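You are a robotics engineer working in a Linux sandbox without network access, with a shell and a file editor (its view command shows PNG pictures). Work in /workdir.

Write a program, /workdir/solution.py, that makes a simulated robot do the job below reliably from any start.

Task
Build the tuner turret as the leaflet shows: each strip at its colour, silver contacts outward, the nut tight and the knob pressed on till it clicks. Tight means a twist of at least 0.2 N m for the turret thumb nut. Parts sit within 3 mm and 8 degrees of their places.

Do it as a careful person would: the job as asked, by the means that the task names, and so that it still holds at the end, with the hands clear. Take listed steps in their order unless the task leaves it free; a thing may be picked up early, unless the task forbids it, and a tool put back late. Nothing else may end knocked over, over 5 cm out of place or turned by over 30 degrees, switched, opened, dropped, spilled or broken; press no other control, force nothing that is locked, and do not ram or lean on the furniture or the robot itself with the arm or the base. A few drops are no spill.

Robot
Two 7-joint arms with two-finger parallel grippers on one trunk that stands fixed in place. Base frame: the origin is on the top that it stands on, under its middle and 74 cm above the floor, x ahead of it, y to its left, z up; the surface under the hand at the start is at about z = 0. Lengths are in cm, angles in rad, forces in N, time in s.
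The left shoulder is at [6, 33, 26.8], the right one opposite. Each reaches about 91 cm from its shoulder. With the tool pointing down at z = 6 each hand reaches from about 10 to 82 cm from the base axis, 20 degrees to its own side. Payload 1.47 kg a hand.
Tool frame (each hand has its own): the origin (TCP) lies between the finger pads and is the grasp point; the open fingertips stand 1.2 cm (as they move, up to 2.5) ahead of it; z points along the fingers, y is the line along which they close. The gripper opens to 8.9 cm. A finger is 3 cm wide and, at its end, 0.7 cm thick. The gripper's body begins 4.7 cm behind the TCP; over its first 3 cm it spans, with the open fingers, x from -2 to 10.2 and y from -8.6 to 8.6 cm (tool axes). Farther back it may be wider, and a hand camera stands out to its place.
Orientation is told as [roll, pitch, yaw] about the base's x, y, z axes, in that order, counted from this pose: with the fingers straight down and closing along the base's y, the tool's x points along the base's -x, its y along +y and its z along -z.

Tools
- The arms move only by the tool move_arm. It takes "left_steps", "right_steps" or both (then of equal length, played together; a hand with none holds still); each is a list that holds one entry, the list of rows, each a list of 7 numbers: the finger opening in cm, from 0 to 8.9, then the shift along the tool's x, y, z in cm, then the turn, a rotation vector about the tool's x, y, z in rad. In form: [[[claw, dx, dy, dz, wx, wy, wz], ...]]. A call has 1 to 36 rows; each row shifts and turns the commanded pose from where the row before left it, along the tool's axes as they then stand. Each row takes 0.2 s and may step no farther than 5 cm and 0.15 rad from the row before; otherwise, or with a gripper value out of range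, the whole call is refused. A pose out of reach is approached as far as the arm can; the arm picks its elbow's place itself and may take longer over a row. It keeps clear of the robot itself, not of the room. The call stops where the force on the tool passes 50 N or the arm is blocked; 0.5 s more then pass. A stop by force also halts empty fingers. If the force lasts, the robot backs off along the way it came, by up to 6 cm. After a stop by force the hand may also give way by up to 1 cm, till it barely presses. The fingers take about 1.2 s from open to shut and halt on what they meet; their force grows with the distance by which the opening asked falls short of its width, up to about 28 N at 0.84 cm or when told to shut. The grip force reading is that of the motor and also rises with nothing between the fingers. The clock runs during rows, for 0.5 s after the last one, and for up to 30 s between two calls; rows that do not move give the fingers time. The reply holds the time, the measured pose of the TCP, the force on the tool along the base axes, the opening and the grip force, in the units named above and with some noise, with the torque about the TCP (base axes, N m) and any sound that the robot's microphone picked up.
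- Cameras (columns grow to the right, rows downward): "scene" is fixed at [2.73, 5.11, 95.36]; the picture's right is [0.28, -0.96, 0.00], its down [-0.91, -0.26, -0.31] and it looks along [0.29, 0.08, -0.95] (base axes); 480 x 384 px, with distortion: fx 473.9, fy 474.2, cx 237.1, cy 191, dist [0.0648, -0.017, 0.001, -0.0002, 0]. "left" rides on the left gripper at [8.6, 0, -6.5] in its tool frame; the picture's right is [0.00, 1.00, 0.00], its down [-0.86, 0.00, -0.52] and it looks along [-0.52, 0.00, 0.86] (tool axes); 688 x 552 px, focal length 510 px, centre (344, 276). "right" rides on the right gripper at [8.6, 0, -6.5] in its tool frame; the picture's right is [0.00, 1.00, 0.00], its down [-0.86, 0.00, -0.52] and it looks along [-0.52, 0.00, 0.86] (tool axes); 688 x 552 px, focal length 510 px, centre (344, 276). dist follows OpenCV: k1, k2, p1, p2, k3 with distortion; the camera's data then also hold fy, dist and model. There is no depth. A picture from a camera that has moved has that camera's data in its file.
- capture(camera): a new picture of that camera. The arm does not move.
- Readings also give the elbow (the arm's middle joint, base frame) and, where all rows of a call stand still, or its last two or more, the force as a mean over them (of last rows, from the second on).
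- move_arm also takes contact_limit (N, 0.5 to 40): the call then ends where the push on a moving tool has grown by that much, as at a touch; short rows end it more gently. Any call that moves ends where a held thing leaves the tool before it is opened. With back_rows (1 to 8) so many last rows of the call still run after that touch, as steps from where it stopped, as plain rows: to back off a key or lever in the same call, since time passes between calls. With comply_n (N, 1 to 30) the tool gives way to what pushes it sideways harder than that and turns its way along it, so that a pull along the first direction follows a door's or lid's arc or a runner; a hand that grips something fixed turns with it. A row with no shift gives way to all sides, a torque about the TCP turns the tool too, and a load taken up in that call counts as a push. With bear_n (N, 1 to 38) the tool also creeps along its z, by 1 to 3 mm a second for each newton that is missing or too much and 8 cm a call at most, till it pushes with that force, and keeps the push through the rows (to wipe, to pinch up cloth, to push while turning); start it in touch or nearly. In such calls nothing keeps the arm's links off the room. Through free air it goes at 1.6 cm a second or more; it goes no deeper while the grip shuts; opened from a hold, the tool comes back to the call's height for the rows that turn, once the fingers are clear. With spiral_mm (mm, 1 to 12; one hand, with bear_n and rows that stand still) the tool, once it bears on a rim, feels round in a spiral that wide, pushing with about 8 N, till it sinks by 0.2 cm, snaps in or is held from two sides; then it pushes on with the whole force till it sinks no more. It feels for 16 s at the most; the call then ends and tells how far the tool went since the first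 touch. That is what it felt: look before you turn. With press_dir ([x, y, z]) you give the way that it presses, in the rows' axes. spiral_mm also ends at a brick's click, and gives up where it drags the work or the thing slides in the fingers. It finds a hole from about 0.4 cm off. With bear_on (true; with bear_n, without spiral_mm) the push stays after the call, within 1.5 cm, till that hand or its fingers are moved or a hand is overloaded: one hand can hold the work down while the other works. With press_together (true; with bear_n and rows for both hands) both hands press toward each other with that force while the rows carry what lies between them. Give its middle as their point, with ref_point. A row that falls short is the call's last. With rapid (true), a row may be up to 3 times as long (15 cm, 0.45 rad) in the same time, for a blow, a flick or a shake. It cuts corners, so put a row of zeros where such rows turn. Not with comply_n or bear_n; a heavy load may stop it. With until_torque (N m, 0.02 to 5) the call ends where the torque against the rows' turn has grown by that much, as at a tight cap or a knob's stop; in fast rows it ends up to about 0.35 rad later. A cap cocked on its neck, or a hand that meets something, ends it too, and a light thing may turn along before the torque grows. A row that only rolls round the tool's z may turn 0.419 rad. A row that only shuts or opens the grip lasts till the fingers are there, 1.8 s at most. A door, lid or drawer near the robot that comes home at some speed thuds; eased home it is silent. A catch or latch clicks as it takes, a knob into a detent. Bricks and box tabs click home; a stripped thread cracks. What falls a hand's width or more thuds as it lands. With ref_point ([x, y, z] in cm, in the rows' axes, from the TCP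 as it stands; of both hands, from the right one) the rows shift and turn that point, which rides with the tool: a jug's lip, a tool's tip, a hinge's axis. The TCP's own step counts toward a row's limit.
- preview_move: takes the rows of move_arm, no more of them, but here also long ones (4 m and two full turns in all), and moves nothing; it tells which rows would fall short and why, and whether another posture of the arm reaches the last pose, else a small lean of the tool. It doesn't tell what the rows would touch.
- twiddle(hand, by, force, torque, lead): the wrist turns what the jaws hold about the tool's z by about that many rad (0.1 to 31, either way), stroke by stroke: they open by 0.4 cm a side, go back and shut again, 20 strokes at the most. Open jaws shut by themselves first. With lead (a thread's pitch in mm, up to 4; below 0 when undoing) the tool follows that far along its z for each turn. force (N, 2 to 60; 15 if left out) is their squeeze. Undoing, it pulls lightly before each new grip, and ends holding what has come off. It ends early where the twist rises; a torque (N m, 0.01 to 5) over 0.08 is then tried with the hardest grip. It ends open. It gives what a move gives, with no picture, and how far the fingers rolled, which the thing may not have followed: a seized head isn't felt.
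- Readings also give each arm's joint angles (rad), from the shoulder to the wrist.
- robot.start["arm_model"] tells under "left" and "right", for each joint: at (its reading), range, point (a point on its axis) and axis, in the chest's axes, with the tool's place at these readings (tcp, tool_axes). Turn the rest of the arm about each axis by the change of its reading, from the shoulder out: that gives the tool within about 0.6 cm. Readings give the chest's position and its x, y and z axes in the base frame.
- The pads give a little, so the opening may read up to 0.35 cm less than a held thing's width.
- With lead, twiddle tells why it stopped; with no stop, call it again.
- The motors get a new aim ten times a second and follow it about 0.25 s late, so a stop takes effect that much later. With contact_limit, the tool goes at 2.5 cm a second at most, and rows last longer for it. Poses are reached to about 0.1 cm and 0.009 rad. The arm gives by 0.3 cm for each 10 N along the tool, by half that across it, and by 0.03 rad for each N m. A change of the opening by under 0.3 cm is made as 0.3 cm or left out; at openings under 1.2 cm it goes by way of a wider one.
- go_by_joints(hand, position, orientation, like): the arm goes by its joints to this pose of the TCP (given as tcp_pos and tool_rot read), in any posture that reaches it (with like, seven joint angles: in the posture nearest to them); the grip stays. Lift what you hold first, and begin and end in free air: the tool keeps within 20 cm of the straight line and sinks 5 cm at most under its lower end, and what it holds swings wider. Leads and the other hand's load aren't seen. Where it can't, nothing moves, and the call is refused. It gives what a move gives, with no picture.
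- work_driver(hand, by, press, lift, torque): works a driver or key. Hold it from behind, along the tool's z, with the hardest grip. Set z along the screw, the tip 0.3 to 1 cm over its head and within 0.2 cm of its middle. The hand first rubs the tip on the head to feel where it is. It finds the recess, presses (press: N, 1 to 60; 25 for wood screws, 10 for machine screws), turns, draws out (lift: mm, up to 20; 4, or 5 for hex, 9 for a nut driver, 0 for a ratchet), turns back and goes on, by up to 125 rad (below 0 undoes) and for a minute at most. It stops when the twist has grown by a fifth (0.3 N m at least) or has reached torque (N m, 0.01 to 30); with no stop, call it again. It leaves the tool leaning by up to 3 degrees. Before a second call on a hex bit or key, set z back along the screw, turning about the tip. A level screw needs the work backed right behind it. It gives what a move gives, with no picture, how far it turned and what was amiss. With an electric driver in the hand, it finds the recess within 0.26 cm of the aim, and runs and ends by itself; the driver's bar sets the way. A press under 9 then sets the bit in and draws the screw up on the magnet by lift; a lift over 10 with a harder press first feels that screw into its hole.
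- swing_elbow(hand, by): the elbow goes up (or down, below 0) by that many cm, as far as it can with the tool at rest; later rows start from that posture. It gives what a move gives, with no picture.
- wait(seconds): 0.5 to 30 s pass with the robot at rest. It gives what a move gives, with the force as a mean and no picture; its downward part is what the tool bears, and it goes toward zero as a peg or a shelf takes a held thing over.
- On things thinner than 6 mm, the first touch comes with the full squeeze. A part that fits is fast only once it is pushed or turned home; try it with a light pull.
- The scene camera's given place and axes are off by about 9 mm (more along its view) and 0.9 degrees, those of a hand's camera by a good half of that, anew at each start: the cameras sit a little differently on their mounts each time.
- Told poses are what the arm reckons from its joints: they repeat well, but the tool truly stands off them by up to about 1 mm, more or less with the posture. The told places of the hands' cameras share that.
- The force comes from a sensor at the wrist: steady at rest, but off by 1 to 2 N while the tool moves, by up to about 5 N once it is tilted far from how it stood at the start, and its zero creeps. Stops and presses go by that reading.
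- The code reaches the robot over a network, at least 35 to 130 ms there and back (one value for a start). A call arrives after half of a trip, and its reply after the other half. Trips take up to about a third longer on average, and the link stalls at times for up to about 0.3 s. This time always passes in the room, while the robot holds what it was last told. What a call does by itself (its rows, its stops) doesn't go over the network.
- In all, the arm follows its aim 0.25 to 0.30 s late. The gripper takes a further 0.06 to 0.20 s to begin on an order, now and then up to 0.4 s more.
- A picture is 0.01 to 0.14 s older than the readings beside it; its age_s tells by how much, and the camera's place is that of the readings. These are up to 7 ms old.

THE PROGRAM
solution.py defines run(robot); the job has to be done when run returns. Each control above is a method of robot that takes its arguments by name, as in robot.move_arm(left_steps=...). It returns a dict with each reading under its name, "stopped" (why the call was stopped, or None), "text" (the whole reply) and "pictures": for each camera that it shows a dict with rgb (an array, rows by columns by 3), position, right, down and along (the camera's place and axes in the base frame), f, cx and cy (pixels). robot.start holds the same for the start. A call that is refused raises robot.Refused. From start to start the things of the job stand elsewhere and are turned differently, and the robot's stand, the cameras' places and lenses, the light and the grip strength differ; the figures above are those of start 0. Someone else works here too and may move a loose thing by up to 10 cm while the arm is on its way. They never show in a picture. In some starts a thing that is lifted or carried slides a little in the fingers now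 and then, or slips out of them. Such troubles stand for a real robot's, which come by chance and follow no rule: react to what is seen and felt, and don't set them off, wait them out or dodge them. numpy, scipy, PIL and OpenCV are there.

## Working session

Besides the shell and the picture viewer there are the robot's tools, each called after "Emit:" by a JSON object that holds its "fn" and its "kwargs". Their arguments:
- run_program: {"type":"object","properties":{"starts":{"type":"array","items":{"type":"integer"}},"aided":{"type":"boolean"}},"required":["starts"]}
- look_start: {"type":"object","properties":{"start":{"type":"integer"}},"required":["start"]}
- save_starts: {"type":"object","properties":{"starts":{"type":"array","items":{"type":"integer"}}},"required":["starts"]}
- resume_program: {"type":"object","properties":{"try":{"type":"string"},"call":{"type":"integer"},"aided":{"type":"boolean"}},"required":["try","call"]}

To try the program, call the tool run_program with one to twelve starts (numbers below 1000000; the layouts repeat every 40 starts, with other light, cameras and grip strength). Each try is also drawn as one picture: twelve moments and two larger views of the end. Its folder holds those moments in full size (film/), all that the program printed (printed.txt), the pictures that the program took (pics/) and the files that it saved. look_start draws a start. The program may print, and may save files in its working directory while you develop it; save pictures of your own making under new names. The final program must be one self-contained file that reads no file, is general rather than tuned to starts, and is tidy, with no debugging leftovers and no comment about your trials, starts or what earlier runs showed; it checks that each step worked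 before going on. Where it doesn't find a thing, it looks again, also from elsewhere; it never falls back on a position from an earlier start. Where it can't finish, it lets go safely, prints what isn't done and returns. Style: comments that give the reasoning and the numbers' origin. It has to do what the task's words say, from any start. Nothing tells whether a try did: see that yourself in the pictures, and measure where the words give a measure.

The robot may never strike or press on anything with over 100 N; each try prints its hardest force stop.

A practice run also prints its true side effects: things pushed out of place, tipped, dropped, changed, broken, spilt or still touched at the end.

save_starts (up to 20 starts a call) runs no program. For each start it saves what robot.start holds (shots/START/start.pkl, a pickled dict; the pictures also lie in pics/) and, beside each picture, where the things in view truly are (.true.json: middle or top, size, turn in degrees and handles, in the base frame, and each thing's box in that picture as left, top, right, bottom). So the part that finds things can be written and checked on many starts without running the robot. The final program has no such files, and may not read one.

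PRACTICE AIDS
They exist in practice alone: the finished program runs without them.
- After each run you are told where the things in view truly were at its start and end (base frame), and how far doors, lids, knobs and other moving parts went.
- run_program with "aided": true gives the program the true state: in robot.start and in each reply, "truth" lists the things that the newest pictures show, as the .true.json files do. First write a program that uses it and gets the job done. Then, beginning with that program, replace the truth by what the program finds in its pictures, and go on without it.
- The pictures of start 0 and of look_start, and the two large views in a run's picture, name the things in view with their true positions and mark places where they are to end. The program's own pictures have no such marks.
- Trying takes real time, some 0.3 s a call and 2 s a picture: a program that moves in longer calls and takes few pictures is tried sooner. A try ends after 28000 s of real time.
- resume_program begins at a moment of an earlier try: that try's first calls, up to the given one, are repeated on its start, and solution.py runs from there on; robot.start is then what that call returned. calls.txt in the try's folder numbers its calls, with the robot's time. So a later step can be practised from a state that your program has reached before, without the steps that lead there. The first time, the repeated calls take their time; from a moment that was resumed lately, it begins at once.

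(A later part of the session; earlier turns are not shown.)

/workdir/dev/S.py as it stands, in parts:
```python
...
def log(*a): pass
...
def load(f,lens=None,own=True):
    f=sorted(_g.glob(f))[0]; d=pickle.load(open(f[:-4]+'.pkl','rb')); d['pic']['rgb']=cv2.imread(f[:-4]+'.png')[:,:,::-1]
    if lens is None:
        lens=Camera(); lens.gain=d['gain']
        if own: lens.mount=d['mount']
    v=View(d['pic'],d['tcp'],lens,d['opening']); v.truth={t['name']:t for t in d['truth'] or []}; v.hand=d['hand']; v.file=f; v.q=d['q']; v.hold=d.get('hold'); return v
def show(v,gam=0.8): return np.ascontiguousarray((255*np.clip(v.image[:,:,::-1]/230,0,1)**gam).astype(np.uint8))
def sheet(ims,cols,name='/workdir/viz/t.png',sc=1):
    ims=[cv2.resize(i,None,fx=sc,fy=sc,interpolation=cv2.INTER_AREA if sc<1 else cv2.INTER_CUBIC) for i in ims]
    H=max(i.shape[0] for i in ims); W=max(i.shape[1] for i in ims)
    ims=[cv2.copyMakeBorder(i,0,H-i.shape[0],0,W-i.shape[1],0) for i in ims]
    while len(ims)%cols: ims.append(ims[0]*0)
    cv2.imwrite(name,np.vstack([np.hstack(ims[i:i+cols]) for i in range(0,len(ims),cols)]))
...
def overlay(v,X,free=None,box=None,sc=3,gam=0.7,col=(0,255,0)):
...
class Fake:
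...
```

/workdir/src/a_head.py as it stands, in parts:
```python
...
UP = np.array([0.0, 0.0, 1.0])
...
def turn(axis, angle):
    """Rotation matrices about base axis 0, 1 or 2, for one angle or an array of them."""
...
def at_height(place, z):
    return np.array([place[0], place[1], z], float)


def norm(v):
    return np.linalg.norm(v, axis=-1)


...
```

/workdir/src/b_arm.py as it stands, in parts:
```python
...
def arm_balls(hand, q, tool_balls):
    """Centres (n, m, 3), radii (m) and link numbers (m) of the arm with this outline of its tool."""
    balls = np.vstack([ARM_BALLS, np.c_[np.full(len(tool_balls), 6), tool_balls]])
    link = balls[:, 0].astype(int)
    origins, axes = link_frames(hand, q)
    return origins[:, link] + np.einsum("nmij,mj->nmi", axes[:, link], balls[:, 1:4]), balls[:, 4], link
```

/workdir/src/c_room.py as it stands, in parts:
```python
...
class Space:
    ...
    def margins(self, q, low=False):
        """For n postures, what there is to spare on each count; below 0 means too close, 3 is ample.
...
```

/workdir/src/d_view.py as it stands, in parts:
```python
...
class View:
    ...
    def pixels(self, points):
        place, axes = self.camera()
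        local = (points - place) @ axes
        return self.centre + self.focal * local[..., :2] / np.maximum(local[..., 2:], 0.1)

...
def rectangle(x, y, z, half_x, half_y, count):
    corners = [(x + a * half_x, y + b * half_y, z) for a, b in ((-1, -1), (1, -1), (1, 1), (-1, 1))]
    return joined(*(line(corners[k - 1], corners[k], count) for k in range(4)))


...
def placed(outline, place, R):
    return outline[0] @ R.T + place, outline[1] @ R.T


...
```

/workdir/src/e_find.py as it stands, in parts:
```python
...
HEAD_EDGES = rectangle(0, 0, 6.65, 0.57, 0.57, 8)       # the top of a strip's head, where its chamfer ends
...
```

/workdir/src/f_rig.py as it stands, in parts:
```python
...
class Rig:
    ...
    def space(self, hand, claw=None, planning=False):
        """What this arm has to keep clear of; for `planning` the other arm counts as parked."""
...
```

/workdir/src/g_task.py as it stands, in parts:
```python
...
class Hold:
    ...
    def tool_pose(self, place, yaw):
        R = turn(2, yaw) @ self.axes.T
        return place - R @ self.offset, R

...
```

```bash
cd /workdir && python - <<'EOF'
exec(open('/workdir/dev/S.py').read())
import re
rig=Rig(Fake(0)); rig.wall=54; rig.solids={}
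def desc(h,q):
    sp=rig.space(h,claw=4.0,planning=True); c,r,l=arm_balls(h,q,sp.tool_balls); c=c[0]; p,R=tool_pose(h,q)
    G=norm(c[:,None]-c[None])-r[:,None]-r[None]
    o=[f'{a}-{b}:{G[l==a][:,l==b].min():.1f}' for a,b in ((0,6),(1,6),(2,6),(0,5),(1,5),(1,4),(0,4))]
    return f"{p.round()} tilt {np.degrees(np.arccos(-R[2,2])):.0f} x {R[:2,0].round(1)} "+' '.join(o)+f" col {sp.margins(q)[0][4]:.1f}"
seen=set()
for f in sorted(_g.glob('/workdir/runs/026*/log.txt')):
    n=0
    for l in open(f):
        m=re.match(r'refused (\w+) \[([^\]]*)\] \[([^\]]*)\] it',l)
        if m and m[2] not in seen:
            seen.add(m[2]); n+=1
            if n in (4,7,10,14,18): print(f[18:25],m[1][0],'AT ',desc(m[1],np.array(m[2].split(),float)),'\n          REF',desc(m[1],np.array(m[3].split(),float)))
EOF
grep -n "=====\|^travel\|^search\|SETB" runs/026_start57/log.txt | tail -42 | cut -c1-100 | head -30
```

```text
start48 r AT  [11. -7. 21.] tilt 4 x [-0. -1.] 0-6:10.0 1-6:13.1 2-6:15.9 0-5:17.7 1-5:17.4 1-4:17.4 0-4:22.5 col 6.3 
          REF [11. -8. 21.] tilt 3 x [-0. -1.] 0-6:9.0 1-6:12.1 2-6:14.9 0-5:17.0 1-5:16.8 1-4:17.0 0-4:22.0 col 6.5
start50 r AT  [  1. -13.  23.] tilt 15 x [1.  0.1] 0-6:8.1 1-6:12.9 2-6:15.6 0-5:11.5 1-5:13.5 1-4:14.3 0-4:18.3 col 5.6 
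          REF [ -4. -12.  26.] tilt 27 x [ 0.6 -0.7] 0-6:6.1 1-6:12.4 2-6:15.9 0-5:12.8 1-5:14.8 1-4:15.1 0-4:19.4 col 5.2
start50 r AT  [  4. -15.  24.] tilt 7 x [-0.4 -0.9] 0-6:3.6 1-6:9.8 2-6:14.8 0-5:11.4 1-5:13.1 1-4:15.1 0-4:19.4 col 8.2 
          REF [  6. -17.  21.] tilt 0 x [-0.9 -0.5] 0-6:5.0 1-6:10.9 2-6:13.8 0-5:9.2 1-5:11.9 1-4:13.7 0-4:17.6 col 7.5
start50 r AT  [  7. -14.  19.] tilt 28 x [-0.9 -0.1] 0-6:9.6 1-6:13.4 2-6:16.0 0-5:16.3 1-5:15.7 1-4:18.0 0-4:23.3 col 7.4 
          REF [  6. -16.  21.] tilt 15 x [-0.9 -0.3] 0-6:6.8 1-6:11.4 2-6:14.2 0-5:12.6 1-5:13.3 1-4:15.6 0-4:20.1 col 6.8
start50 r AT  [  7. -15.  21.] tilt 16 x [-0.5 -0.8] 0-6:5.0 1-6:11.3 2-6:14.8 0-5:13.2 1-5:14.1 1-4:16.1 0-4:20.7 col 8.5 
          REF [  7. -14.  21.] tilt 14 x [-0.4 -0.9] 0-6:4.2 1-6:10.2 2-6:13.7 0-5:13.3 1-5:14.2 1-4:16.1 0-4:20.7 col 8.9
start54 r AT  [ 19. -14.  21.] tilt 9 x [-0.9  0.5] 0-6:11.4 1-6:14.6 2-6:16.9 0-5:14.2 1-5:15.0 1-4:15.1 0-4:17.8 col 5.5 
          REF [ 17. -17.  21.] tilt 0 x [-0.9  0.5] 0-6:8.1 1-6:12.3 2-6:14.7 0-5:12.6 1-5:13.3 1-4:14.8 0-4:17.8 col 3.9
start54 r AT  [ 18. -17.  21.] tilt 1 x [-1.   0.1] 0-6:9.1 1-6:11.1 2-6:13.4 0-5:12.8 1-5:13.7 1-4:14.9 0-4:18.1 col 5.2 
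          REF [ 17. -17.  21.] tilt 0 x [-1. -0.] 0-6:9.0 1-6:9.3 2-6:11.6 0-5:12.6 1-5:13.3 1-4:14.8 0-4:17.8 col 3.9
start54 r AT  [ 17. -17.  21.] tilt 1 x [-1.  0.] 0-6:9.1 1-6:10.3 2-6:12.8 0-5:12.6 1-5:13.6 1-4:14.9 0-4:18.3 col 5.7 
          REF [ 17. -17.  21.] tilt 0 x [-1.  0.] 0-6:9.1 1-6:10.0 2-6:12.4 0-5:12.7 1-5:13.5 1-4:14.9 0-4:18.2 col 4.9
start54 r AT  [ 18. -16.  23.] tilt 8 x [-0.5  0.8] 0-6:9.4 1-6:13.3 2-6:15.5 0-5:13.9 1-5:14.5 1-4:15.9 0-4:20.1 col 9.6 
          REF [ 17. -17.  21.] tilt 0 x [-0.5  0.9] 0-6:8.7 1-6:12.6 2-6:14.9 0-5:12.8 1-5:13.7 1-4:15.1 0-4:18.6 col 6.0
start57 r AT  [ 12. -12.  22.] tilt 8 x [-1.   0.1] 0-6:9.8 1-6:13.5 2-6:15.9 0-5:13.3 1-5:14.4 1-4:15.1 0-4:19.4 col 7.5 
          REF [ 10. -13.  22.] tilt 5 x [-1.   0.1] 0-6:8.7 1-6:13.0 2-6:15.4 0-5:12.7 1-5:13.9 1-4:14.9 0-4:19.2 col 7.7
start57 r AT  [  9. -14.  21.] tilt 2 x [-0.8 -0.6] 0-6:7.2 1-6:12.0 2-6:14.2 0-5:12.1 1-5:13.0 1-4:14.4 0-4:18.5 col 7.4 
          REF [  9. -14.  21.] tilt 2 x [-0.8 -0.6] 0-6:7.5 1-6:11.6 2-6:13.8 0-5:12.0 1-5:12.7 1-4:14.3 0-4:18.3 col 7.3
start57 r AT  [ 11. -12.  20.] tilt 20 x [-0.9  0.3] 0-6:10.3 1-6:14.8 2-6:16.9 0-5:15.6 1-5:15.9 1-4:17.4 0-4:22.5 col 7.5 
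          REF [  8. -14.  21.] tilt 0 x [-1.  0.] 0-6:7.4 1-6:12.4 2-6:14.9 0-5:11.9 1-5:13.4 1-4:14.8 0-4:19.0 col 6.9
start57 r AT  [  8. -14.  21.] tilt 5 x [-0.7 -0.7] 0-6:6.4 1-6:12.6 2-6:14.7 0-5:12.7 1-5:13.5 1-4:15.1 0-4:19.4 col 7.6 
          REF [  8. -15.  21.] tilt 0 x [-0.9 -0.5] 0-6:7.9 1-6:10.6 2-6:13.0 0-5:11.7 1-5:12.2 1-4:13.9 0-4:17.8 col 6.3
573:travel right 0.0 0.4 [ 0.4  -0.31  0.7   2.33  0.23  1.06  2.54]
594:===== nylon collar
595:search nylon collar (np.float64(0.9951088428497314), array([ 5.8 , 12.04,  0.  ]))
597:travel right 0.2 0.5 [ 0.54 -0.08  1.02  2.15  0.08  1.04  2.04]
613:travel right 0.0 0.4 [ 0.43 -0.3   0.67  2.34  0.21  1.05  2.03]
625:===== thumb nut
626:search thumb nut (np.float64(0.9719738960266113), array([  8.11, -14.57,   0.  ]))
628:travel right 0.1 4.1 [-0.44  0.76  2.4   2.57  2.63 -1.23  2.3 ]
641:travel right 0.1 0.2 [-0.44  0.76  2.4   2.57  2.63 -1.23  2.3 ]
646:travel right 0.1 0.2 [-0.44  0.76  2.4   2.57  2.63 -1.23  2.3 ]
650:travel right 0.2 0.3 [-0.49  0.72  2.42  2.56  2.66 -1.21  1.73]
654:travel right 0.1 0.6 [-0.42  0.77  2.39  2.57  2.62 -1.24 -0.3 ]
659:travel right 0.1 0.4 [-0.42  0.77  2.39  2.57  2.62 -1.24 -0.3 ]
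663:travel right 0.2 0.6 [-0.49  0.73  2.42  2.56  2.65 -1.21 -0.89]
667:travel right 0.2 0.7 [-0.49  0.73  2.42  2.56  2.65 -1.21 -1.41]
671:travel right 0.4 0.7 [-0.25  0.91  2.34  2.59  2.52 -1.33  0.4 ]
675:travel right 0.4 0.7 [-0.13  1.01  2.32  2.61  2.46 -1.41  2.1 ]
680:travel right 0.4 0.6 [-0.13  1.01  2.32  2.61  2.46 -1.41  2.1 ]
685:travel right 0.4 0.6 [-0.13  1.01  2.32  2.61  2.46 -1.41  2.1 ]
689:travel right 0.2 0.9 [-0.49  0.73  2.42  2.56  2.65 -1.21 -1.94]
694:travel right 0.2 0.8 [-0.49  0.73  2.42  2.56  2.65 -1.21 -1.94]
698:travel right 0.3 0.9 [-0.19  0.96  2.33  2.6   2.49 -1.37 -1.1 ]
702:travel right 0.5 0.9 [-0.12  1.03  2.32  2.61  2.45 -1.42 -0.5 ]
707:travel right 1.8 2.3 [-0.23  0.88  1.5   2.21  2.77 -1.37  0.5 ]
712:travel right 1.8 2.3 [-0.23  0.88  1.5   2.21  2.77 -1.37  0.5 ]
716:travel right 2.2 2.6 [-0.41  0.9   1.59  2.25  2.83 -1.18  2.05]
723:travel right -0.0 0.4 [-0.44  0.76  2.39  2.56  2.62 -1.23  2.3 ]
729:travel right -0.0 0.1 [-0.44  0.76  2.39  2.56  2.62 -1.23  2.3 ]
733:travel right -0.0 0.1 [-0.49  0.72  2.41  2.56  2.65 -1.21  1.73]
737:travel right -0.1 0.4 [-0.42  0.77  2.39  2.56  2.61 -1.24 -0.3 ]
```

```bash
cd /workdir && grep -n "SLID teal" -B9 -A12 runs/026_start52/log.txt | cut -c1-210; grep -n "SLID pink" -B6 -A3 runs/026_start61/log.txt | cut -c1-200 | head -14
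```

```text
467-take teal strip left (np.float64(3.391571249627893), 0.0) [23.17 27.79  0.5 ]
468-  move_arm left t=511.9 p=[23.16, 27.79, 18.2] F=[0.1, 0.5, -0.8] o=3.01  
469-picture v049_left_teal
470-head [ 0.51  0.11 -0.01] 0.71 0.78
471-TRUTH teal channel strip lying err [-0.58 -0.2   0.  ] tilt 0 dyaw 0.7
472-  move_arm left t=514.3 p=[23.64, 27.91, 11.25] F=[0.0, 0.4, -0.8] o=3.01  
473-  move_arm left t=515.9 p=[23.65, 27.95, 8.75] F=[0.2, 0.3, -0.7] o=3.01 {'contact_limit': 6} 
474-  move_arm left t=517.3 p=[23.66, 27.95, 8.76] F=[0.2, 0.4, -0.9] o=1.21  
475-  move_arm left t=518.3 p=[23.63, 27.93, 10.71] F=[0.3, 0.3, -1.2] o=1.21  
476:SLID teal strip 518.3 move_arm [-0.67  0.08 -0.04] dtilt 1 [23.0, 27.7, 5.9] open 1.21
477-  move_arm left t=520.1 p=[23.65, 27.94, 26.33] F=[0.3, 0.2, -0.9] o=1.21  
478-travel left 0.0 1.7 [-2.36  0.51  1.8   1.99  2.63 -1.32  2.24]
479-leg left off 0.06 [25.26 25.33 26.23] 1.0
480-leg left off 0.05 [26.5  21.78 26.03] 1.6
481-leg left off 0.03 [26.95 17.28 25.86] 0.6
482-leg left off 0.01 [26.26 12.04 25.86] 0.5
483-leg left off 0.02 [24.14  6.37 26.25] 3.5
484-picture v050_left_teal
485-TRUTH teal channel strip held err [-0.69  0.06  0.02] tilt 1 dyaw 0.4
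486-drum seen [-0.01  0.01] 0.75
487-  move_arm left t=532.6 p=[24.12, 6.38, 19.52] F=[0.2, 0.3, -1.0] o=1.21  
488-  move_arm left t=535.9 p=[24.17, 6.37, 16.25] F=[-0.1, 0.1, 0.0] o=1.21 {'contact_limit': 5} ["stopped in row 13 (left hand): the force on the tool changed by as much as was asked; the commanded pose now l
472-head [-0.25 -0.09  0.  ] 0.81 0.72
473-TRUTH pink channel strip lying err [0.18 0.03 0.  ] tilt 0 dyaw -0.7
474-  move_arm left t=556.7 p=[29.46, 21.5, 11.24] F=[-0.3, 0.1, -0.7] o=3.0  
475-  move_arm left t=558.3 p=[29.49, 21.56, 8.7] F=[-0.5, 0.0, -0.9] o=3.0 {'contact_limit': 6} 
476-  move_arm left t=559.8 p=[29.48, 21.56, 8.7] F=[-0.4, -0.1, -1.0] o=1.2  
477-  move_arm left t=560.8 p=[29.52, 21.56, 10.74] F=[-0.7, -0.1, -0.9] o=1.2  
478:SLID pink strip 560.8 move_arm [-0.27  0.08 -0.01] dtilt 1 [29.8, 21.6, 5.9] open 1.2
479-  move_arm left t=562.7 p=[29.5, 21.57, 26.41] F=[-0.5, 0.0, -1.2] o=1.2  
480-travel left 0.2 1.0 [-2.31  0.5   1.57  1.84  2.62 -1.33 -1.66]
481-leg left off 0.05 [27.65 10.76 26.37] 2.9
482-leg left off 0.03 [20.35  0.15 26.25] 2.6
483:SLID pink strip 567.8 wait [-0.08 -0.13 -0.05] dtilt 1 [20.5, 0.1, 21.4] open 1.2
484-picture v047_left_pink
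485-TRUTH pink channel strip held err [-0.08 -0.13 -0.05] tilt 1 dyaw 0.1
```

```bash
cd /workdir && ls runs/026_start55/*collar*.png runs/026_start50/*knob*.png; grep -n "===== nylon" -A40 runs/026_start55/log.txt | grep -v "^[0-9]*-leg" | cut -c1-150; grep "^search\|^TRUTH.*knob" runs/026_start50/log.txt | tail -3; cat > /tmp/v4.py <<'EOF'
exec(open('dev/S.py').read())
ims=[show(load(f)) for f in sorted(_g.glob('runs/026_start55/*collar*.png'))[-2:]]
for f,c in (('runs/026_start52/v049*','teal'),('runs/026_start61/v046*','pink'),('runs/026_start61/v0??_*orange*','orange')):
    v=load(f); t=v.truth[c+' channel strip']; p=at_height(t['centre'],0.5); X=placed(HEAD_EDGES,p,turn(2,np.radians(t['yaw']-90)))[0]; m=v.pixels(X).mean(0)
    ims.append(overlay(v,X,box=(m[0],m[1],60),sc=276))
ims=ims[:2]+[np.vstack([np.hstack(ims[2:4]),np.hstack([ims[4],ims[4]*0])])]
sheet(ims,3,sc=0.8)
EOF
python /tmp/v4.py
```

```text
runs/026_start50/v067_right_knob.png
runs/026_start55/v065_left_collar.png
runs/026_start55/v066_left_collar.png
runs/026_start55/v067_left_collar.png
runs/026_start55/v068_left_collar.png
611:===== nylon collar
612-search nylon collar (np.float64(0.9915394186973572), array([12.75, 19.82,  0.  ]))
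617-  move_arm left t=743.9 p=[41.08, 2.78, 66.25] F=[0.2, 1.1, 0.8] o=3.36  
618-travel left 0.8 2.1 [-2.62  0.75  2.34  2.59  2.6  -1.36  0.1 ]
624-take nylon collar left (np.float64(0.0), 0.17) [12.75 19.82  0.  ]
625-  move_arm left t=752.0 p=[15.73, 19.84, 20.99] F=[0.4, -0.3, 0.3] o=3.36  
626-picture v065_left_collar
627-part nylon collar [12.8  19.85] 1.0 0.8
628-TRUTH nylon collar lying err [0.   0.05 0.  ] tilt 0 dyaw -1.0
629-  move_arm left t=755.0 p=[13.74, 19.83, 9.0] F=[0.3, -0.5, 0.7] o=3.36  
630-picture v066_left_collar
631-part nylon collar [12.74 19.85] 0.99 0.72
632-TRUTH nylon collar lying err [0.06 0.05 0.  ] tilt 0 dyaw -1.0
633-  move_arm left t=757.3 p=[13.06, 19.88, 5.51] F=[0.2, -0.4, -0.2] o=3.36  
634-  move_arm left t=759.2 p=[12.69, 19.88, 3.06] F=[0.2, -0.1, 0.4] o=3.36 {'contact_limit': 6} 
635-  move_arm left t=760.7 p=[12.69, 19.88, 3.06] F=[0.3, 0.0, 0.5] o=0.0  
636-SETBACK the fingers missed the nylon collar 
637-  move_arm left t=762.2 p=[12.69, 19.88, 3.06] F=[0.2, -0.2, 0.4] o=2.59  
638-  move_arm left t=763.4 p=[13.03, 19.84, 5.05] F=[0.2, -0.2, 0.3] o=2.59  
639-  move_arm left t=765.3 p=[15.69, 19.9, 20.61] F=[0.6, 0.2, 0.3] o=2.59  
640-picture v067_left_collar
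641-search nylon collar (np.float64(0.7747732996940613), array([11.22, 27.98,  0.  ]))
642-  move_arm left t=773.7 p=[15.69, 19.9, 20.63] F=[0.1, -0.1, 0.4] o=8.89  
643-travel left 2.3 2.7 [-2.38  0.79  1.63  2.46  2.7  -1.43  0.2 ]
646-picture v068_left_collar
647-part nylon collar [11.15 28.  ] 0.78 0.9
648-TRUTH nylon collar lying err [ 0.05 -0.    0.  ] tilt 0 dyaw 1.0
649-  move_arm left t=782.3 p=[11.55, 20.54, 18.89] F=[0.4, -0.9, 0.1] o=8.89  
650-  move_arm left t=783.4 p=[11.59, 20.52, 22.08] F=[0.4, -0.9, 0.1] o=8.89  
search nylon collar (np.float64(0.9990537166595459), array([ 28.46, -26.81,   0.  ]))
search thumb nut (np.float64(0.9829487800598145), array([ 9.35, -5.23,  0.  ]))
search knob (np.float64(0.8546004295349121), array([  6.  , -17.53,   0.  ]))
```

View /workdir/viz/t.png

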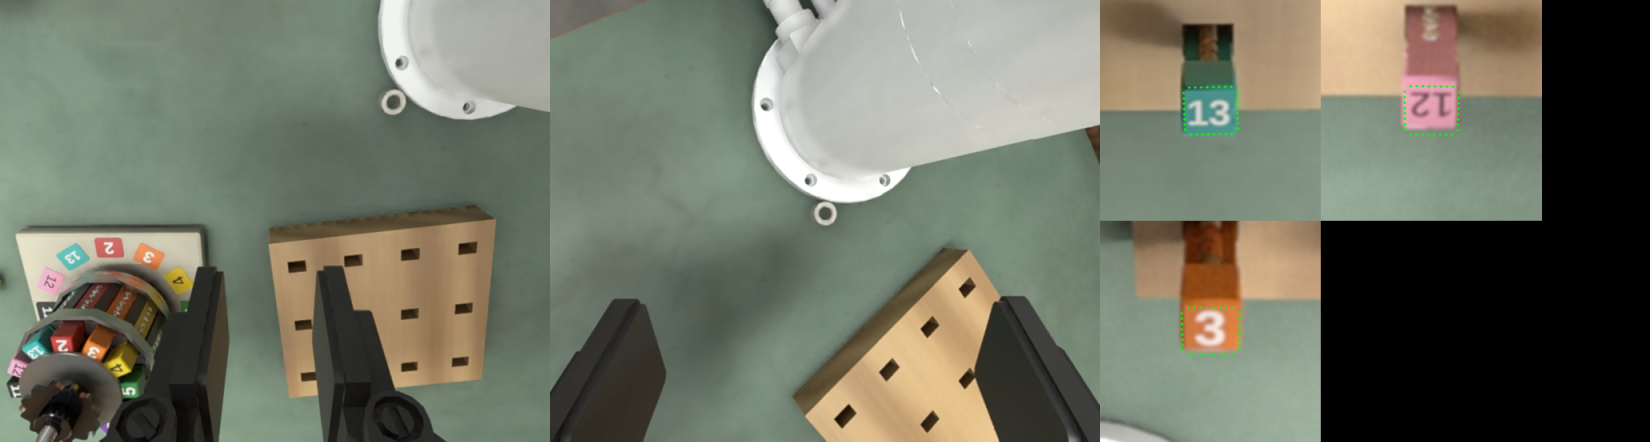

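```bash
cd /workdir && cat > /tmp/hd0.py <<'EOF'
exec(open('dev/S.py').read())
import re
D=[]
for r in sorted(_g.glob('runs/02[136]_*')):
    L=open(r+'/log.txt').read()
    for m in re.finditer(r'take (\w+) strip \w+ \(np.float64\(([^)]*)\), ([^)]*)\) \[([^\]]*)\]\n.*\npicture (\S+)',L):
        v=load(f'{r}/{m[5]}.png'); t=v.truth.get(m[1]+' channel strip')
        if t is None: continue
        near=np.array(m[4].split(),float); p=v.pixels(near+6*UP); x,y=np.round(p).astype(int)
        D.append((v.file,m[1],near,np.radians(t['yaw']-90),np.array(t['centre'][:2])))
pickle.dump(D,open('/tmp/heads.pkl','wb')); print(len(D))
E=np.array([d[4]-d[2][:2] for d in D]); print(np.percentile(norm(E),[50,90,99,100]))
ims=[]
for d in D[5:300:23]:
    v=load(d[0]); m=v.pixels(at_height(d[4],6.3)); p=at_height(d[4],0.5); R=turn(2,d[3])
    X=np.vstack([placed(rectangle(0,0,z,0.6,0.6,2),p,R)[0] for z in (6.8,5.8)])
    ims.append(overlay(v,X,box=(m[0],m[1],40),sc=270))
sheet(ims,6)
EOF
python /tmp/hd0.py
```

```text
265
[0.08 0.15 0.2  0.22]
```

View /workdir/viz/t.png

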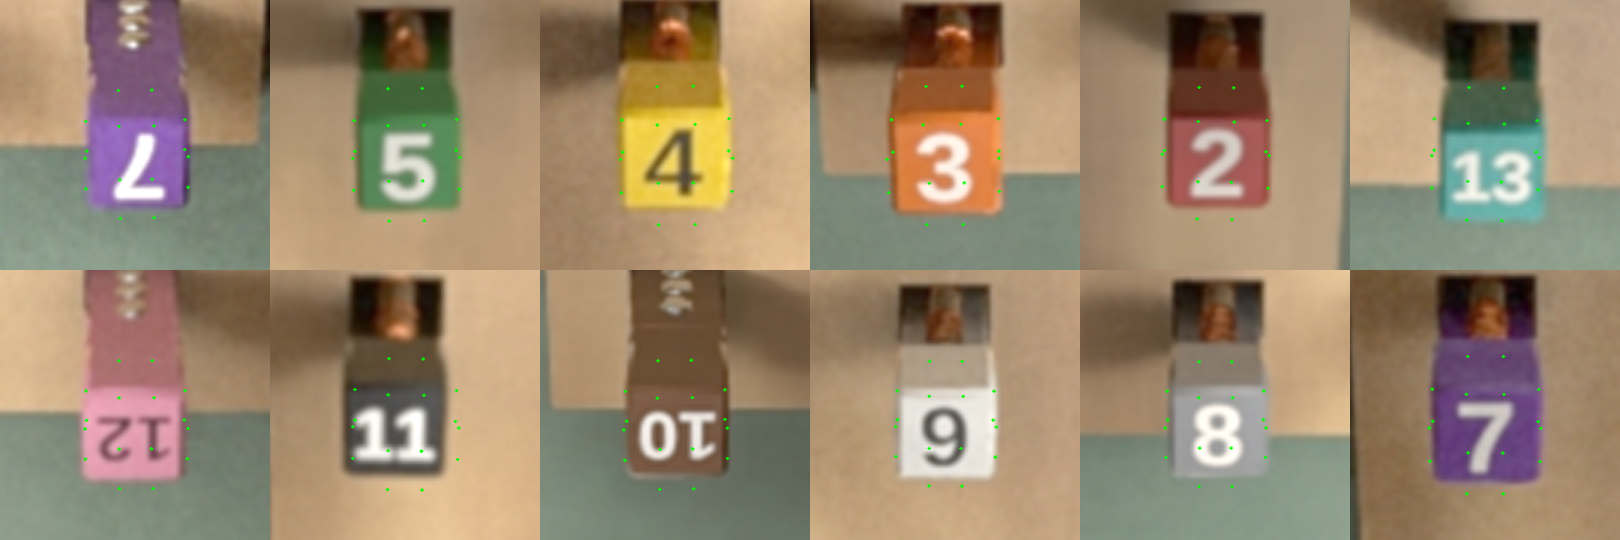

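```bash
cd /workdir && wc -l src/* dev/* && cat src/a_head.py src/b_arm.py src/c_room.py
```

```text
     60 src/a_head.py
    108 src/b_arm.py
    163 src/c_room.py
    216 src/d_view.py
    379 src/e_find.py
    221 src/f_rig.py
    472 src/g_task.py
     54 dev/S.py
      0 dev/__pycache__
      4 dev/build.py
     44 dev/carve.py
     24 dev/carve2.py
     10 dev/crop.py
     43 dev/hooks.py
    318 dev/layouts.pkl
     19 dev/layouts.py
    111 dev/lib.py
     23 dev/m_drum.py
     22 dev/maps.py
     16 dev/mont.py
      0 dev/mount0R.pkl
     20 dev/par_drum.pkl
      5 dev/rep.sh
      8 dev/sub.py
     10 dev/tile.py
     76 dev/vis.py
   7733 dev/vox.pkl
     41 dev/x_collect.py
      6 dev/x_survey.py
  10206 totalwc: dev/__pycache__: Is a directory
```

```bash
cd /workdir && cat src/f_rig.py
```

```text
# ---------------------------------------------------------------------------------------------
# The robot, with its commanded poses and what is known of the room.
# ---------------------------------------------------------------------------------------------

# An idle arm stands tall with its hand high in front; the left one leans away from the wall.
PARKING = {"left": np.array([-1.57, 0.25, 1.4, 0.7, 0.0, 1.3, 0.0]),
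           "right": np.array([-0.1, -0.4, 0.0, 1.3, 0.0, 1.8, 0.0])}
LEG = np.array([0.45] * 6 + [1.0])      # over longer legs the robot may pick another posture than the one asked for
STILL = [0.0] * 6
AWKWARD = 4.0               # the cost of a tight posture or of turning the wrist over; plain moves cost 1 to 3

# A posture in which an arm may arrive at a pose; `choice` tells the caller which of its wishes that is.
Stop = namedtuple("Stop", "cost hand posture pose choice")


class Trouble(Exception):
    """A step didn't work out."""


class Setback(Trouble):
    """A step failed in a way that a new look and a new try may mend."""


class Slip(Setback):
    """A held thing is gone; `place` is where its underside was due by then."""

    def __init__(self, thing, place):
        super().__init__(f"the {thing.name} slipped out of the fingers")
        self.place = place


def other_hand(hand):
    return HANDS[1 - HANDS.index(hand)]


def toil(start, goal):
    """The cost of going from one posture to others. Turning the wrist over swings the hand wide."""
    return norm((goal - start) * JOINT_WEIGHT) + AWKWARD * (goal[..., 5] * start[5] < 0)


class Rig:
    def __init__(self, robot):
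        self.robot, self.now = robot, robot.start
        self.aim = {hand: self.pose(hand) for hand in HANDS}
        self.claw = {hand: min(8.9, self.opening(hand)) for hand in HANDS}
        self.holds = {}                     # what each hand carries
        self.lens = {hand: Camera() for hand in HANDS}
        self.parked = set()
        self.busy = "left"                  # the hand that travelled last
        self.way_up = UP                    # and the way by which it has to leave the work, for 1 cm up
        self.wall = None
        # Until the leaflet is found, all the room in which it may stand counts as taken.
        self.solids = {"leaflet": Solid((75, 0), LEAFLET_TOP, half=(38, 150), lean=0.4, gap=1.0)}

    def pose(self, hand):
        roll, pitch, yaw = self.now[hand + "_tool_rot"]
        return np.array(self.now[hand + "_tcp_pos"], float), tool_axes(yaw, pitch, roll)

    def joints(self, hand):
        return np.array(self.now[hand + "_joint angles"]) * SIGN[hand]

    def opening(self, hand):
        return self.now[hand + "_opening"]

    def call(self, control, **arguments):
        """Works one of the robot's controls, and notices when a held thing is gone."""
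        self.now = getattr(self.robot, control)(**arguments)
        for hand, hold in list(self.holds.items()):
            if self.opening(hand) < hold.thing.width - 0.5:
                del self.holds[hand]
                self.aim[hand] = self.pose(hand)
                raise Slip(hold.thing, hold.underside(self.pose(hand)))
        return self.now

    def view(self, hand, picture):
        return View(picture, self.pose(hand)[0], self.lens[hand], self.opening(hand))

    def look(self, hand):
        """A picture, taken once the arm has settled so that the pose read belongs to it."""
        self.call("wait", seconds=0.5)
        reply = self.robot.capture(camera=hand)
        keep(self, hand, reply)
        return self.view(hand, reply["pictures"][hand])

    # ----- Straight moves -----

    def rows(self, hand, rows, **options):
        """Plays rows and keeps track of the commanded pose, from which the next rows count."""
        self.parked.discard(hand)
        self.claw[hand] = rows[-1][0]
        reply = self.call("move_arm", **{hand + "_steps": [[[float(v) for v in row] for row in rows]]}, **options)
        place, R = self.aim[hand]
        for row in rows:
            place, R = place + R @ row[1:4], R @ rotation(row[4:])
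        self.aim[hand] = place, R
        if reply["stopped"] or "bear_n" in options or norm(self.pose(hand)[0] - place) > 0.5:
            self.aim[hand] = self.pose(hand)
        return reply

    def glide(self, hand, place, R=None, claw=None, step=3.0, **options):
        """Moves the tool along a straight line, in rows of `step` cm at most."""
        start, axes = self.aim[hand]
        shift = np.asarray(place, float) - start
        spin = np.zeros(3) if R is None else rotation_vector(axes.T @ R)
        count = int(np.clip(np.ceil(max(norm(shift) / step, norm(spin) / 0.12)), 1, 36))
        claw = self.claw[hand] if claw is None else claw
        return self.rows(hand, [[claw, *((axes @ rotation(spin * k / count)).T @ shift / count), *(spin / count)]
                                for k in range(count)], **options)

    def rise(self, hand):
        """Takes the hand up to where it and its load may travel."""
        place, R = self.aim[hand]
        balls = self.tool_balls(hand)
        lift = TRAVEL_FLOOR + 0.6 - (place[2] + balls[:, :3] @ R[2] - balls[:, 3]).min()
        if lift > 2.5:
            self.glide(hand, place + 2 * self.way_up, step=1.0)     # gently while it is between other things
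        if lift > 0.3:
            self.glide(hand, place + lift * self.way_up)
        self.way_up = UP

    def swivel(self, hand, angle):
        """Rolls the hand by this much, to the side with more room."""
        rolls = np.array([angle, -angle])
        spare = self.space(hand).margins(self.joints(hand) + rolls[:, None] * np.eye(7)[6], low=True).min(1)
        self.glide(hand, self.aim[hand][0], self.aim[hand][1] @ turn(2, rolls[spare.argmax()]))

    def grip(self, hand, claw):
        self.rows(hand, [[claw, *STILL]])
        return self.opening(hand)

    # ----- Ways through free air -----

    def tool_balls(self, hand):
        balls = hand_balls(min(8.9, self.opening(hand)))
        return np.vstack([balls, self.holds[hand].balls()]) if hand in self.holds else balls

    def space(self, hand, claw=None, planning=False):
        """What this arm has to keep clear of; for `planning` the other arm counts as parked."""
        other = other_hand(hand)
        centres, radii, _ = arm_balls(other, PARKING[other] if planning else self.joints(other), self.tool_balls(other))
        # go_by_joints refuses to bring a hand within about 14 cm of the other shoulder.
        others = np.vstack([np.c_[centres[0], radii], column_balls(other), [*SHOULDER[other], 12.0]])
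        return Space(hand, self.tool_balls(hand) if claw is None else hand_balls(claw), others, self.wall,
                     list(self.solids.values()))

    def stops(self, hands, choices, claw=None, cost=0.0, roll=0.0):
        """All postures that serve one of the choices; the less room they leave, the more they cost.

        Each choice is a list of tool poses: where to arrive, then where to go on to in straight lines."""
        found = []
        for hand in hands:
            space = self.space(hand, claw, planning=True)
            found += [Stop(cost + 0.4 * max(0, 3 - spare) + AWKWARD * (spare < 0.7), hand, q, poses[0], choice)
                      for choice, poses in choices.items() for q, spare in zip(*space.options(poses, roll)) if spare >= 0]
        return found

    def travel(self, tiers, claw=None):
        """Takes a hand to the best stop that it can get to, and returns that stop or None.

        `tiers` yields lists of stops; a later one is only worked out if nothing good came before."""
        def effort(stop):
            share = 1.0 if stop.hand in self.holds else 0.6
            return stop.cost + share * toil(self.joints(stop.hand), stop.posture) + (other_hand(stop.hand) not in self.parked)

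        stops, tries = [], 16
        for tier in chain(tiers, [None]):
            stops += tier or []
            while stops and tries:
                stop = min(stops, key=effort)
                if tier is not None and stop.cost >= AWKWARD:
                    break
                self.park(other_hand(stop.hand))
                if claw is not None and abs(claw - self.claw[stop.hand]) > 0.01:
                    self.grip(stop.hand, claw)
                log("travel", stop.hand, round(stop.cost, 1), round(effort(stop), 1), stop.posture)
                self.busy, start = stop.hand, self.joints(stop.hand)
                if self.go(stop.hand, stop.posture, stop.pose):
                    return stop
                tries -= 1
                if self.now["stopped"] or norm(self.joints(stop.hand) - start) < 0.05:
                    stops = [s for s in stops if s.hand != stop.hand or norm(s.posture - stop.posture) > 0.5]
        return None

    def park(self, hand):
        for attempt in range(6):
            if hand in self.parked:
                return
            now = self.joints(hand)
            goal = np.r_[PARKING[hand][:6], np.clip(now[6], -2.5, 2.5) * (1 - attempt / 5)]
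            if now[5] < 0 and attempt < 3:          # a wrist that is turned over may stay so
                goal[4:6] = 2.6 * np.sign(now[4]), -1.3
            if self.go(hand, goal, tool_pose(hand, goal)):
                self.parked.add(hand)
        if hand not in self.parked:
            raise Trouble(f"the {hand} arm can't get out of the way")

    def go(self, hand, goal, goal_pose):
        """Goes to a posture, in legs so short that the robot keeps to the planned way."""
        way = self.space(hand).route(self.joints(hand), goal)
        if way is None:
            log("no route")
            return False
        self.parked.discard(hand)
        legs = [q for a, b in zip(way, way[1:]) for q in np.linspace(a, b, int(np.abs((b - a) / LEG).max()) + 2)[1:]]
        return all(self.leg(hand, q, goal_pose if q is legs[-1] else tool_pose(hand, q)) for q in legs)

    def leg(self, hand, q, pose, halvings=2):
        """Tells whether the arm got to this posture. A leg that is refused is often taken in halves."""
        try:
            reply = self.call("go_by_joints", hand=hand, position=pose[0].tolist(),
                              orientation=tool_angles(pose[1]).tolist(), like=(q * SIGN[hand]).tolist())
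        except self.robot.Refused as refusal:
            log("refused", hand, self.joints(hand), q, refusal)
            half = (self.joints(hand) + q) / 2
            return (halvings > 0 and self.leg(hand, half, tool_pose(hand, half), halvings - 1)
                    and self.leg(hand, q, pose, halvings - 1))
        self.aim[hand] = self.pose(hand) if reply["stopped"] else pose
        log("leg", hand, "off", np.abs(self.joints(hand) - q).max().round(2), pose[0], self.space(hand).margins(self.joints(hand))[0].min().round(1))
        if reply["stopped"] and hand in self.holds:
            self.grip(hand, 0.0)            # shows whether the load is still there
        return not reply["stopped"] and np.abs(self.joints(hand) - q).max() < 0.25
```

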